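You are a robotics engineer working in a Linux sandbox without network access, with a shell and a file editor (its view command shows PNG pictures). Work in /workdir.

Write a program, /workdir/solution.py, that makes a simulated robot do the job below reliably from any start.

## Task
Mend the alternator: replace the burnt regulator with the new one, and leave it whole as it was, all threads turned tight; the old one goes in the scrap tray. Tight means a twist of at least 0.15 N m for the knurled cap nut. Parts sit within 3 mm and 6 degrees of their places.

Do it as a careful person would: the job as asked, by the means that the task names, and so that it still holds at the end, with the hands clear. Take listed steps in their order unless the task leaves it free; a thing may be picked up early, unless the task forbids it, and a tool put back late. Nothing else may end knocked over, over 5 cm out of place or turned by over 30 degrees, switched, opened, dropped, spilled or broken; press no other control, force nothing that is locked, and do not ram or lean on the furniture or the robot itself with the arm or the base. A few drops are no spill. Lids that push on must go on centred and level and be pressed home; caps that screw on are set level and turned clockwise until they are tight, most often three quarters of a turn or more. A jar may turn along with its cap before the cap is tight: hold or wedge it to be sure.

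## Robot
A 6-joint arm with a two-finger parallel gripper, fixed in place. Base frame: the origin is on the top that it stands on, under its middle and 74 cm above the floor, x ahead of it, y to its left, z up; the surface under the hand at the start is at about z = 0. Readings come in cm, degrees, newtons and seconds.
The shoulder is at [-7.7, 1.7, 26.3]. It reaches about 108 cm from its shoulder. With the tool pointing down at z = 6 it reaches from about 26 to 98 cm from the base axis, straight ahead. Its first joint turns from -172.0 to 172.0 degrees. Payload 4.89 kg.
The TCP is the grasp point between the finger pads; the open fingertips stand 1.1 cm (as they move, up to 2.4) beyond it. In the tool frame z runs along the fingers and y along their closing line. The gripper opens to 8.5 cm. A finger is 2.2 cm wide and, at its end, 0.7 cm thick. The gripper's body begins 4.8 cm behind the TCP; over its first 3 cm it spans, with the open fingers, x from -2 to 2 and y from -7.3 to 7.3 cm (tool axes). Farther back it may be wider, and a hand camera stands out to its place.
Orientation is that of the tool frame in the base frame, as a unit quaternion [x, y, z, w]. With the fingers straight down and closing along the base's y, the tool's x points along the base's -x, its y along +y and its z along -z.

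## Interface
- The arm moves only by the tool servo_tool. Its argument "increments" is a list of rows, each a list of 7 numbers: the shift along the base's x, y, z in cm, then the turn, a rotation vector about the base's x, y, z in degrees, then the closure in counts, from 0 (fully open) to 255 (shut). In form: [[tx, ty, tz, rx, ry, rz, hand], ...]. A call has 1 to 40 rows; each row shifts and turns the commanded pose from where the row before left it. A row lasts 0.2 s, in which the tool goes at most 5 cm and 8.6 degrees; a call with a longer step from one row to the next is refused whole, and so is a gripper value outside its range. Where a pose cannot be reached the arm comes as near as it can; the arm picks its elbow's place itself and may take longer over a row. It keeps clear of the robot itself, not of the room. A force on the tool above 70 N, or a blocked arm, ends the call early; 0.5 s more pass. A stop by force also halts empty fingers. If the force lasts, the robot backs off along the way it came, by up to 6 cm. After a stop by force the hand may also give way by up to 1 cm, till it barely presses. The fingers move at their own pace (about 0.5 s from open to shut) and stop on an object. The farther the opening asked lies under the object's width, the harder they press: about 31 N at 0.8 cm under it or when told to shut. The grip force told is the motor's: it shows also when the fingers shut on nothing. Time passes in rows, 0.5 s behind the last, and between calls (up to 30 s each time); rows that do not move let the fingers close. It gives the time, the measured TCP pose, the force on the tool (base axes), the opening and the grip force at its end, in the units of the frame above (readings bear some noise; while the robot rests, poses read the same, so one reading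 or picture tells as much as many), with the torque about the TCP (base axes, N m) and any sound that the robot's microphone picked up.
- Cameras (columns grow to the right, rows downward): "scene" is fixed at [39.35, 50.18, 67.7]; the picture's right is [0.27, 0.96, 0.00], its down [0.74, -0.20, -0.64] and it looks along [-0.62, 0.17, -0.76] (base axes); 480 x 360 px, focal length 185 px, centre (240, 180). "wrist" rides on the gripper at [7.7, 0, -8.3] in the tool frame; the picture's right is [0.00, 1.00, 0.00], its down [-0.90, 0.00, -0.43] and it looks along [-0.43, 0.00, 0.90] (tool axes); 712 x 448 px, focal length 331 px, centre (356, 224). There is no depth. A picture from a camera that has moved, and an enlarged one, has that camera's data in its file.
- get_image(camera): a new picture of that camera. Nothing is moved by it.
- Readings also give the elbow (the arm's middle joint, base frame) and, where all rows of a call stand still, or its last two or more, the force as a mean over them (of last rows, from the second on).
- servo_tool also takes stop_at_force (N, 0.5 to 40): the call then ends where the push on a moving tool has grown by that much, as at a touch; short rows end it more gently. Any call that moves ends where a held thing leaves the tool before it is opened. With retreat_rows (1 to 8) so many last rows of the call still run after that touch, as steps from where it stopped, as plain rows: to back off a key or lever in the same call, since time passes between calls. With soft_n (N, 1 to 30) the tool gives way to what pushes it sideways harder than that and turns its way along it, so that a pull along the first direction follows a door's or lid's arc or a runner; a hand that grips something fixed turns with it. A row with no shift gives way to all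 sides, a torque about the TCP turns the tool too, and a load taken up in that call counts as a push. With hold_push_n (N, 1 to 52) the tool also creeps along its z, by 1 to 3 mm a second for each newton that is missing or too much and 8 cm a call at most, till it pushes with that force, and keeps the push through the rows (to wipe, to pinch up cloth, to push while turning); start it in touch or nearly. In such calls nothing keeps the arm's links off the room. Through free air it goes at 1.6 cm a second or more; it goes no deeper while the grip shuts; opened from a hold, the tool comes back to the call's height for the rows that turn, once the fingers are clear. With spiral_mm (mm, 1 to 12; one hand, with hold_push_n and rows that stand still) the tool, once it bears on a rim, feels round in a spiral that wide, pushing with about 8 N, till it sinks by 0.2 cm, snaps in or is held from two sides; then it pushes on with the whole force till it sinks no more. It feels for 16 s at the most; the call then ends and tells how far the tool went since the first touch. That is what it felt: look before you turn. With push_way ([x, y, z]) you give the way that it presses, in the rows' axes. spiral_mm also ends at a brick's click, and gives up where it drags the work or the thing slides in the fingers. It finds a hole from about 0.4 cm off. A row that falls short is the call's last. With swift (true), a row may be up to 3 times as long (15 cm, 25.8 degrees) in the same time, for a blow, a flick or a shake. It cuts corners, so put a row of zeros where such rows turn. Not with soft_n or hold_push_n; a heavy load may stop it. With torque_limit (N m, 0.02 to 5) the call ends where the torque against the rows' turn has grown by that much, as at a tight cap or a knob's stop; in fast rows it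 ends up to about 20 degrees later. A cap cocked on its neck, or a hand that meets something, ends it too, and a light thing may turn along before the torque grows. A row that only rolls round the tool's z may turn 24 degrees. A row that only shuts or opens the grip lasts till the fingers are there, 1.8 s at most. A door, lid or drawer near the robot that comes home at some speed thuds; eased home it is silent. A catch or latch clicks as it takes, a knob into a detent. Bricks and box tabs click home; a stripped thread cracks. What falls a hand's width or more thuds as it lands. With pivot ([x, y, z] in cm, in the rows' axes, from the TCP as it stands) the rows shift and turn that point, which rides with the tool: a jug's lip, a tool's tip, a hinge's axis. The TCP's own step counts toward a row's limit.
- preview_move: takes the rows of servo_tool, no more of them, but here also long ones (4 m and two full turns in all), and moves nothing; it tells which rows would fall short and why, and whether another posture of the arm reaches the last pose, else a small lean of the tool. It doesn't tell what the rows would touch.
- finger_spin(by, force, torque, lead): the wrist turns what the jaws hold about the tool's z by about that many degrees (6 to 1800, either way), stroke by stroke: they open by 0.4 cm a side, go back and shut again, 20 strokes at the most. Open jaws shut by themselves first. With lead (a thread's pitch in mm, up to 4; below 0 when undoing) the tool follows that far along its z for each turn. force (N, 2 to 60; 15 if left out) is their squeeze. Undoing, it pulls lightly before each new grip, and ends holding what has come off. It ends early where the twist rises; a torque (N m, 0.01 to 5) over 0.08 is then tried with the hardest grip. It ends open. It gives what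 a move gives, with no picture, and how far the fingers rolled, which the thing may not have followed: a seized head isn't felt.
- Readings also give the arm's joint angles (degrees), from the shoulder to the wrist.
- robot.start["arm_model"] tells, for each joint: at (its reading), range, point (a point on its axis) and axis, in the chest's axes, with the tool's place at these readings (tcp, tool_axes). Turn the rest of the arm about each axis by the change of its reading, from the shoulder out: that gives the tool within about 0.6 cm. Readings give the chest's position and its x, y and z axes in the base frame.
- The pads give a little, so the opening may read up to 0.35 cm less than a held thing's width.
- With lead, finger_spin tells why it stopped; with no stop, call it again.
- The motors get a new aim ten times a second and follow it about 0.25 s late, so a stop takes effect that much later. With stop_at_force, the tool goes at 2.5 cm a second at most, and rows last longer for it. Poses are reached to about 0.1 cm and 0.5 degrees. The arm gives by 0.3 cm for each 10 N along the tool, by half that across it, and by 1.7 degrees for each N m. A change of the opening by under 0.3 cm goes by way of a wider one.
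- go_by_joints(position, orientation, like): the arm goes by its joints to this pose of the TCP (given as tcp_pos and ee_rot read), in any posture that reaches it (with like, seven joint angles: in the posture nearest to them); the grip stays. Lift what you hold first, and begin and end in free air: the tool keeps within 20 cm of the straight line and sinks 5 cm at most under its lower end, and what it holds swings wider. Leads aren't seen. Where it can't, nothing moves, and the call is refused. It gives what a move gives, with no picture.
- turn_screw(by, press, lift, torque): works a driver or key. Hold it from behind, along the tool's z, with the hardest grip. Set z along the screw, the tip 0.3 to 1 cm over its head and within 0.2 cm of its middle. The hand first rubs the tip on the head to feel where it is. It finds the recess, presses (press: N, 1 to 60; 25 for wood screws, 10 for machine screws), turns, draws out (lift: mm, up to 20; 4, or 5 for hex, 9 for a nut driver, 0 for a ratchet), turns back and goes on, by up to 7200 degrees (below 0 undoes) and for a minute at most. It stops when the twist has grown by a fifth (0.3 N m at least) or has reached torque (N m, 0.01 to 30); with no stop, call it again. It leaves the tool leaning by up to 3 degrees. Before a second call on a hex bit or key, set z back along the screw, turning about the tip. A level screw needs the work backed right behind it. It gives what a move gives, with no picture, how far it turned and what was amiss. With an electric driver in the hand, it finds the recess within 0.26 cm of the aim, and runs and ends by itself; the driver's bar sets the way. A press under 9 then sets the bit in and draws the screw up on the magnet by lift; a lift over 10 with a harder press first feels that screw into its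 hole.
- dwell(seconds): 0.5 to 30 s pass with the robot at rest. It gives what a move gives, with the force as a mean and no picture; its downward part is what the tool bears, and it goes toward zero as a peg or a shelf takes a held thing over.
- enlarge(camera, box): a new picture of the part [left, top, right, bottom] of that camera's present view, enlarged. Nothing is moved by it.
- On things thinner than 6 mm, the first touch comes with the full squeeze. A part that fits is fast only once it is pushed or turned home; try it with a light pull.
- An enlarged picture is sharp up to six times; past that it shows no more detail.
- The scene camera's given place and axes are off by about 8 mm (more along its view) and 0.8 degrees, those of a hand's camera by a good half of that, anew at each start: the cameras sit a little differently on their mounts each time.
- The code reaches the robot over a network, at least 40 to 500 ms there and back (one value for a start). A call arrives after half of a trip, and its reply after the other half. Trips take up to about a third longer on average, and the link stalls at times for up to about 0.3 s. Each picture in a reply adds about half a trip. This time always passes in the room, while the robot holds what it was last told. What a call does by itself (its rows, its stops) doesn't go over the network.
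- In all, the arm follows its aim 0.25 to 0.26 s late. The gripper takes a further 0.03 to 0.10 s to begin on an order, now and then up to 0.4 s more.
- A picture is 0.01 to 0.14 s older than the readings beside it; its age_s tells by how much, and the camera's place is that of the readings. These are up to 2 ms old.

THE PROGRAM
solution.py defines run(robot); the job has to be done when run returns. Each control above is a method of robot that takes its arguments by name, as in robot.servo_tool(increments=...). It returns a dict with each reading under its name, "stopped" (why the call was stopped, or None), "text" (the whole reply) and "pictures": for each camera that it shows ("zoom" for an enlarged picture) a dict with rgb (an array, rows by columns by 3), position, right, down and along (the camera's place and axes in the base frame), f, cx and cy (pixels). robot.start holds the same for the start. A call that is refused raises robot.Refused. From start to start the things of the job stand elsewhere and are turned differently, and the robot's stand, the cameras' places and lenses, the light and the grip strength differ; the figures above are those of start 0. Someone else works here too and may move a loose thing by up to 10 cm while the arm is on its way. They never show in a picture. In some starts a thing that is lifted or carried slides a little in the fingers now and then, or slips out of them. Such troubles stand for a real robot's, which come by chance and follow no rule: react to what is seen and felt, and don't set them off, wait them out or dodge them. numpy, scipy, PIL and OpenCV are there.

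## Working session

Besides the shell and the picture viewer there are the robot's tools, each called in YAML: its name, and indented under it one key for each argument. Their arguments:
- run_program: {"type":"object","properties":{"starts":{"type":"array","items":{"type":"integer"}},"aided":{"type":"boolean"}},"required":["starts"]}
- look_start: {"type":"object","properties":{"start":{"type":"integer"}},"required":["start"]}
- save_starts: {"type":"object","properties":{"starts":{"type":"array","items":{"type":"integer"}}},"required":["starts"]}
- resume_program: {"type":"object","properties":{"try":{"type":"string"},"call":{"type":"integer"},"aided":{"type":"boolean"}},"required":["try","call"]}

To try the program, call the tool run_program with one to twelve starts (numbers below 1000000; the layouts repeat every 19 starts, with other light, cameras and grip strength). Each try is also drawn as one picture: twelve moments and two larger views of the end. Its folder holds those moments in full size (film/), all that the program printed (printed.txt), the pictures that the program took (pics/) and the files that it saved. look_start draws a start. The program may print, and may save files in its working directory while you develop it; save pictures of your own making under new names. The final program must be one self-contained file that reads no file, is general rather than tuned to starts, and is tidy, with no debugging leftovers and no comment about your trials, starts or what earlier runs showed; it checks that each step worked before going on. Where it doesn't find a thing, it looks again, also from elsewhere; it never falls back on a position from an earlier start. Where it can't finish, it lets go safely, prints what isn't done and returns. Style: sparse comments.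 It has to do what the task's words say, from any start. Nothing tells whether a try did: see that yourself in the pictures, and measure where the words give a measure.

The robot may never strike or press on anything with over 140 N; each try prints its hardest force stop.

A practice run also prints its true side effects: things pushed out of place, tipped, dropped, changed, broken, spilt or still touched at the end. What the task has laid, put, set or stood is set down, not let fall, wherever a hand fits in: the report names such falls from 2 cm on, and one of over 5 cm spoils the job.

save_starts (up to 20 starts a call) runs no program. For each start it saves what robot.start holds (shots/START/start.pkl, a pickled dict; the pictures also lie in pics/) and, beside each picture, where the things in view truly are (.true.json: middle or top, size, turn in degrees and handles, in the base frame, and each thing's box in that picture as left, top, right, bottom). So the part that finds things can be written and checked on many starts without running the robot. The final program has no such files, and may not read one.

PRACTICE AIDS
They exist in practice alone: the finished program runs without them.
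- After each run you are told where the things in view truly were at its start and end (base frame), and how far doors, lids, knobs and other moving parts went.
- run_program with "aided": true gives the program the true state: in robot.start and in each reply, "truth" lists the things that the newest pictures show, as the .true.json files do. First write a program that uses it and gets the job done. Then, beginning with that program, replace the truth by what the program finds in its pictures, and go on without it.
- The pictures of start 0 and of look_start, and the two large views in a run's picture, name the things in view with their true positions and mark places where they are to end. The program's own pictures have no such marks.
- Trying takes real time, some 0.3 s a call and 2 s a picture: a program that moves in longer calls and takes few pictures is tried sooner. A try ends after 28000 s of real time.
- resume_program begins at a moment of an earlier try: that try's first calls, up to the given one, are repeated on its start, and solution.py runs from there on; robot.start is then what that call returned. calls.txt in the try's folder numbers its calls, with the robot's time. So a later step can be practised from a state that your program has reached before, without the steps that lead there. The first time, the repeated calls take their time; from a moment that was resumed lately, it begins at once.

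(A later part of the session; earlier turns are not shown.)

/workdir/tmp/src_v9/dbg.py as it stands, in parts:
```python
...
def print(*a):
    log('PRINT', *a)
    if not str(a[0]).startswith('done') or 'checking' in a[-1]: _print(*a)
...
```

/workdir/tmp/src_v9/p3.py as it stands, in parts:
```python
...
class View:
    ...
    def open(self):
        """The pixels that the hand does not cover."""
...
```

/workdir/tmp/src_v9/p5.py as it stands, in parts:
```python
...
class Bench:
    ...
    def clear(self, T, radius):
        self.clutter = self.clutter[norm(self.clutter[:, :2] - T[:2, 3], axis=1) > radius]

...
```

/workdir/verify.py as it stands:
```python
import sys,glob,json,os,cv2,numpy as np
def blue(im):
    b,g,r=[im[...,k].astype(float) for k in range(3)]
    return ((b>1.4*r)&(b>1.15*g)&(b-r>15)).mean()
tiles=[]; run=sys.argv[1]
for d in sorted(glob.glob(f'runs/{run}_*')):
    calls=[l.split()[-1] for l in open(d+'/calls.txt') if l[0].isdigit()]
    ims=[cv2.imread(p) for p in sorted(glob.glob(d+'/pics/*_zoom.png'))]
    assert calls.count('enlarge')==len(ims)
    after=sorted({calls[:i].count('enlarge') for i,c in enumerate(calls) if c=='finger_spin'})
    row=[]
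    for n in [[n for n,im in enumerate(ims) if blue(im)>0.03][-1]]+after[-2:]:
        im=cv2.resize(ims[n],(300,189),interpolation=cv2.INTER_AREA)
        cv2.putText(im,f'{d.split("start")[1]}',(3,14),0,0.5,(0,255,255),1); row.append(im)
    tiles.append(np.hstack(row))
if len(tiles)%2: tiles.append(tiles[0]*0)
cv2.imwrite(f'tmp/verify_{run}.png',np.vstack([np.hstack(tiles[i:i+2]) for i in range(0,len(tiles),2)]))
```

```bash
cd /workdir && python3 - <<'E'
import glob,re,numpy as np
for f in sorted(glob.glob('runs/*/log.txt')):
    last={}
    for l in open(f):
        if 'PRINT' in l and 'again' in l: last.clear()
        m=re.match(r'\s*(\S+) v(\d+) (sight|hold) (new regulator|scrap tray|cover|burnt regulator) .*T\[(.*?)\]',l)
        if not m: continue
        p=np.array(m[5].split(),float)
        if m[3]=='hold': last.pop(m[4],None); continue
        if m[4] in last and np.linalg.norm(p-last[m[4]])>1.5: print(f,m[1],m[4],last[m[4]],p)
        last[m[4]]=p
E
```

```text
runs/019_start18/log.txt 768.5 burnt regulator [23.32 -7.75  1.1 ] [ -0.17 -12.08   1.1 ]
runs/022_start15/log.txt 785.1 burnt regulator [14.12 -7.57  1.1 ] [10.12 -7.28  1.2 ]
runs/022_start15/log.txt 951.9 new regulator [18.51  3.93  2.6 ] [21.22 -5.87  1.2 ]
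runs/024_start6/log.txt 874.5 cover [ 24.19 -14.04   2.7 ] [ 18.78 -16.43   2.7 ]
runs/027_start1000/log.txt 710.5 burnt regulator [16.56 -0.61  1.1 ] [ -0.28 -11.34   1.2 ]
runs/027_start1004/log.txt 928.0 cover [-489.05  -84.27  -68.7 ] [-489.25  -79.17  -68.5 ]
runs/027_start1004/log.txt 949.8 cover [-489.25  -79.17  -68.5 ] [-487.95  -87.67  -72.  ]
runs/027_start1008/log.txt 890.5 burnt regulator [14.22  3.78  1.1 ] [ 18.75 -28.04   1.1 ]
runs/027_start1013/log.txt 734.6 burnt regulator [13.1  -6.23  1.1 ] [ -0.02 -15.21   1.2 ]
runs/027_start1013/log.txt 947.8 new regulator [19.72  5.56  1.6 ] [ 18.77 -20.64   1.2 ]
runs/027_start1014/log.txt 1065.2 burnt regulator [17.16 -1.13  1.1 ] [16.51  4.04  1.2 ]
runs/031_start1009/log.txt 1011.2 new regulator [23.89 -3.23  1.5 ] [34.34 18.65  1.1 ]
runs/031_start1009/log.txt 1025.4 new regulator [34.34 18.65  1.1 ] [23.89 -3.23  1.5 ]
runs/031_start1009/log.txt 1032.1 new regulator [23.89 -3.23  1.5 ] [34.34 18.65  1.1 ]
runs/031_start1009/log.txt 1037.3 new regulator [34.34 18.65  1.1 ] [23.89 -3.23  1.5 ]
runs/031_start1009/log.txt 1045.7 new regulator [23.89 -3.23  1.5 ] [34.34 18.65  1.1 ]
runs/031_start1016/log.txt 735.7 burnt regulator [13.72 -5.75  1.1 ] [18.5   0.07  1.1 ]
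runs/035_start215/log.txt 679.6 cover [ 19.98 -16.74   2.7 ] [ 15.77 -20.93   2.7 ]
runs/038_start274/log.txt 730.7 new regulator [-13.3   -5.28   1.1 ] [-13.59   0.02   1.1 ]
```

```bash
cd /workdir && cmp solution.py tmp/solution_039.py && python3 verify.py 040 && ls -la tmp/verify_040.png
```

```text
-rw-r--r-- 1 agent agent 2563592 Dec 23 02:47 tmp/verify_040.png
```

View /workdir/tmp/verify_040.png

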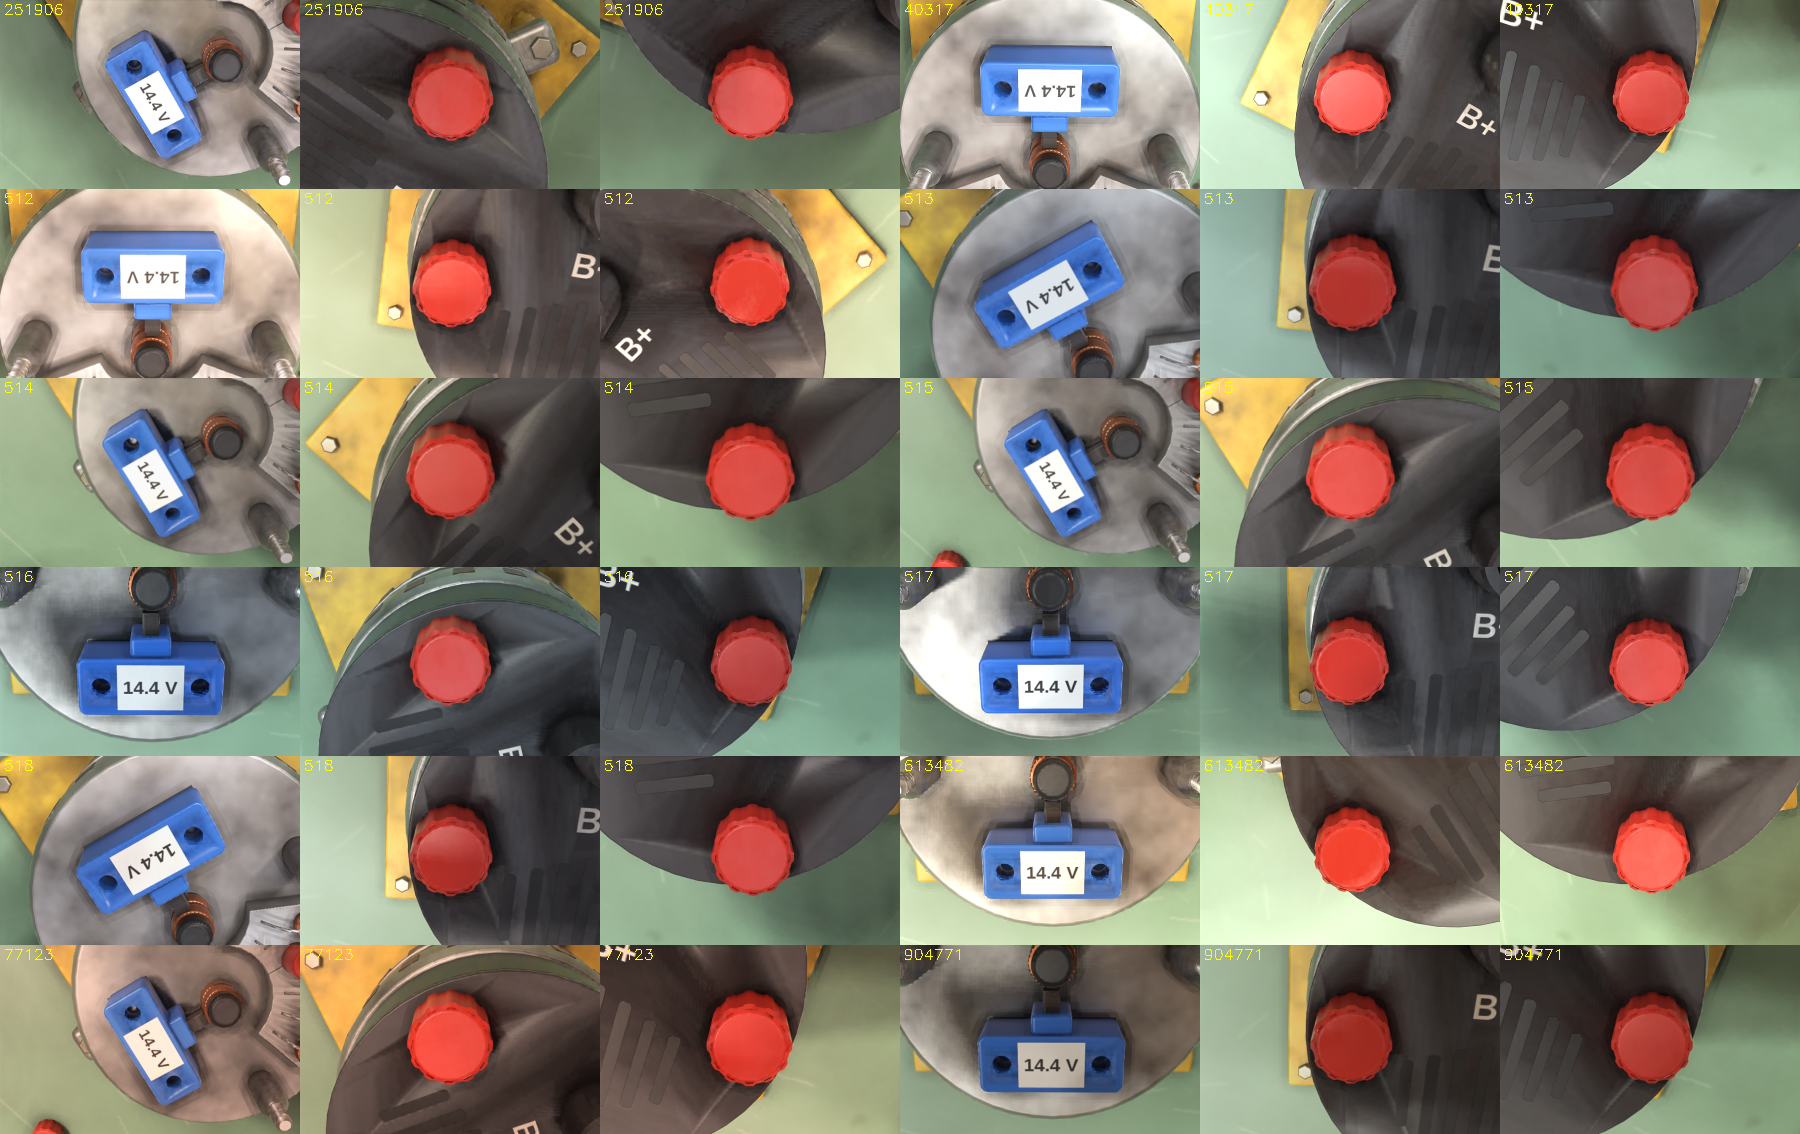

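```bash
cd /workdir && cat verify.py | head -60; ls -d */*040* */*/*040* 2>/dev/null | head -20
```

```text
import sys,glob,json,os,cv2,numpy as np
def blue(im):
    b,g,r=[im[...,k].astype(float) for k in range(3)]
    return ((b>1.4*r)&(b>1.15*g)&(b-r>15)).mean()
tiles=[]; run=sys.argv[1]
for d in sorted(glob.glob(f'runs/{run}_*')):
    calls=[l.split()[-1] for l in open(d+'/calls.txt') if l[0].isdigit()]
    ims=[cv2.imread(p) for p in sorted(glob.glob(d+'/pics/*_zoom.png'))]
    assert calls.count('enlarge')==len(ims)
    after=sorted({calls[:i].count('enlarge') for i,c in enumerate(calls) if c=='finger_spin'})
    row=[]
    for n in [[n for n,im in enumerate(ims) if blue(im)>0.03][-1]]+after[-2:]:
        im=cv2.resize(ims[n],(300,189),interpolation=cv2.INTER_AREA)
        cv2.putText(im,f'{d.split("start")[1]}',(3,14),0,0.5,(0,255,255),1); row.append(im)
    tiles.append(np.hstack(row))
if len(tiles)%2: tiles.append(tiles[0]*0)
cv2.imwrite(f'tmp/verify_{run}.png',np.vstack([np.hstack(tiles[i:i+2]) for i in range(0,len(tiles),2)]))
runs/012_start3/v040.pkl
runs/012_start4/v040.pkl
runs/012_start6/v040.pkl
runs/013_start0/v040.pkl
runs/013_start1/v040.pkl
runs/013_start12/v040.pkl
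runs/013_start7/v040.pkl
runs/017_start10/v040.pkl
runs/017_start11/v040.pkl
runs/017_start13/v040.pkl
runs/018_start14/v040.pkl
runs/018_start15/v040.pkl
runs/018_start16/v040.pkl
runs/018_start17/v040.pkl
runs/019_start14/v040.pkl
runs/019_start15/v040.pkl
runs/019_start16/v040.pkl
runs/019_start18/v040.pkl
runs/022_start14/v040.pkl
runs/022_start15/v040.pkl
```

```bash
cd /workdir && for f in $(find . -name printed.txt -path '*040*' | sort); do echo "== $f"; cut -c1-200 $f | head -20; done; grep -n "open(\|truth\|imwrite\|pickle\|\.save(" solution.py | cut -c1-150
```

```text
== ./runs/040_start251906/printed.txt
done: finding the things
done: taking off the cap nuts
done: taking off the cover
done: putting the burnt regulator in the scrap tray
done: fitting the new regulator
done: fitting the cover
done: tightening the cap nuts
done: checking the scrap tray
== ./runs/040_start40317/printed.txt
done: finding the things
done: taking off the cap nuts
done: taking off the cover
a part slipped out of the fingers; looking again
a part slipped out of the fingers; looking again
done: putting the burnt regulator in the scrap tray
done: fitting the new regulator
done: fitting the cover
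done: tightening the cap nuts
done: checking the scrap tray
== ./runs/040_start512/printed.txt
done: finding the things
done: taking off the cap nuts
done: taking off the cover
done: putting the burnt regulator in the scrap tray
done: fitting the new regulator
done: fitting the cover
done: tightening the cap nuts
done: checking the scrap tray
== ./runs/040_start513/printed.txt
done: finding the things
done: taking off the cap nuts
done: taking off the cover
done: putting the burnt regulator in the scrap tray
a part slipped out of the fingers; looking again
a part slipped out of the fingers; looking again
done: fitting the new regulator
done: fitting the cover
done: tightening the cap nuts
done: checking the scrap tray
== ./runs/040_start514/printed.txt
done: finding the things
done: taking off the cap nuts
done: taking off the cover
done: putting the burnt regulator in the scrap tray
done: fitting the new regulator
done: fitting the cover
done: tightening the cap nuts
done: checking the scrap tray
== ./runs/040_start515/printed.txt
done: finding the things
done: taking off the cap nuts
done: taking off the cover
done: putting the burnt regulator in the scrap tray
done: fitting the new regulator
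done: fitting the cover
done: tightening the cap nuts
done: checking the scrap tray
== ./runs/040_start516/printed.txt
done: finding the things
done: taking off the cap nuts
done: taking off the cover
done: putting the burnt regulator in the scrap tray
done: fitting the new regulator
done: fitting the cover
done: tightening the cap nuts
done: checking the scrap tray
== ./runs/040_start517/printed.txt
done: finding the things
a part slipped out of the fingers; looking again
done: taking off the cap nuts
done: taking off the cover
done: putting the burnt regulator in the scrap tray
done: fitting the new regulator
done: fitting the cover
done: tightening the cap nuts
done: checking the scrap tray
== ./runs/040_start518/printed.txt
done: finding the things
done: taking off the cap nuts
done: taking off the cover
done: putting the burnt regulator in the scrap tray
a part slipped out of the fingers; looking again
a part slipped out of the fingers; looking again
the fingers met something on their way to the new regulator; looking again
done: fitting the new regulator
done: fitting the cover
done: tightening the cap nuts
done: checking the scrap tray
== ./runs/040_start613482/printed.txt
done: finding the things
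done: taking off the cap nuts
done: taking off the cover
done: putting the burnt regulator in the scrap tray
done: fitting the new regulator
done: fitting the cover
done: tightening the cap nuts
done: checking the scrap tray
== ./runs/040_start77123/printed.txt
done: finding the things
done: taking off the cap nuts
done: taking off the cover
done: putting the burnt regulator in the scrap tray
done: fitting the new regulator
done: fitting the cover
done: tightening the cap nuts
done: checking the scrap tray
== ./runs/040_start904771/printed.txt
done: finding the things
done: taking off the cap nuts
done: taking off the cover
done: putting the burnt regulator in the scrap tray
done: fitting the new regulator
done: fitting the cover
done: tightening the cap nuts
done: checking the scrap tray
406:    def open(self):
```

```bash
cd /workdir && python3 - <<'E'
import glob,cv2,numpy as np
t=[]
for d in sorted(glob.glob('runs/040_*')):
    p=sorted(glob.glob(d+'/pics/*_zoom.png'))[-1]
    im=cv2.resize(cv2.imread(p),(400,252),interpolation=cv2.INTER_AREA)
    cv2.putText(im,d.split('start')[1],(3,16),0,0.6,(0,255,255),2); t.append(im)
cv2.imwrite('tmp/tray_040.png',np.vstack([np.hstack(t[i:i+4]) for i in range(0,12,4)]))
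E
```

```text
(no output)
```

View /workdir/tmp/tray_040.png

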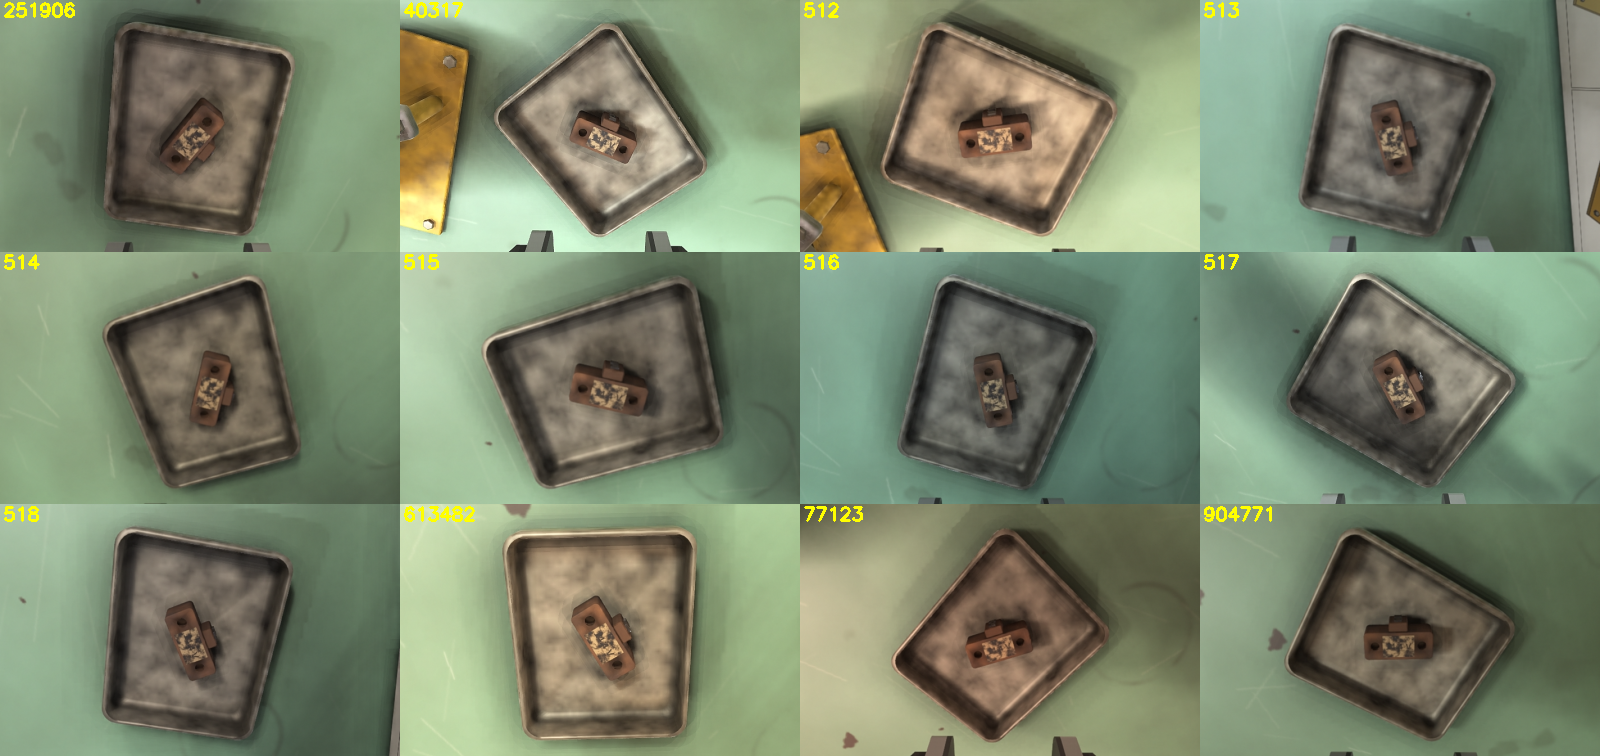

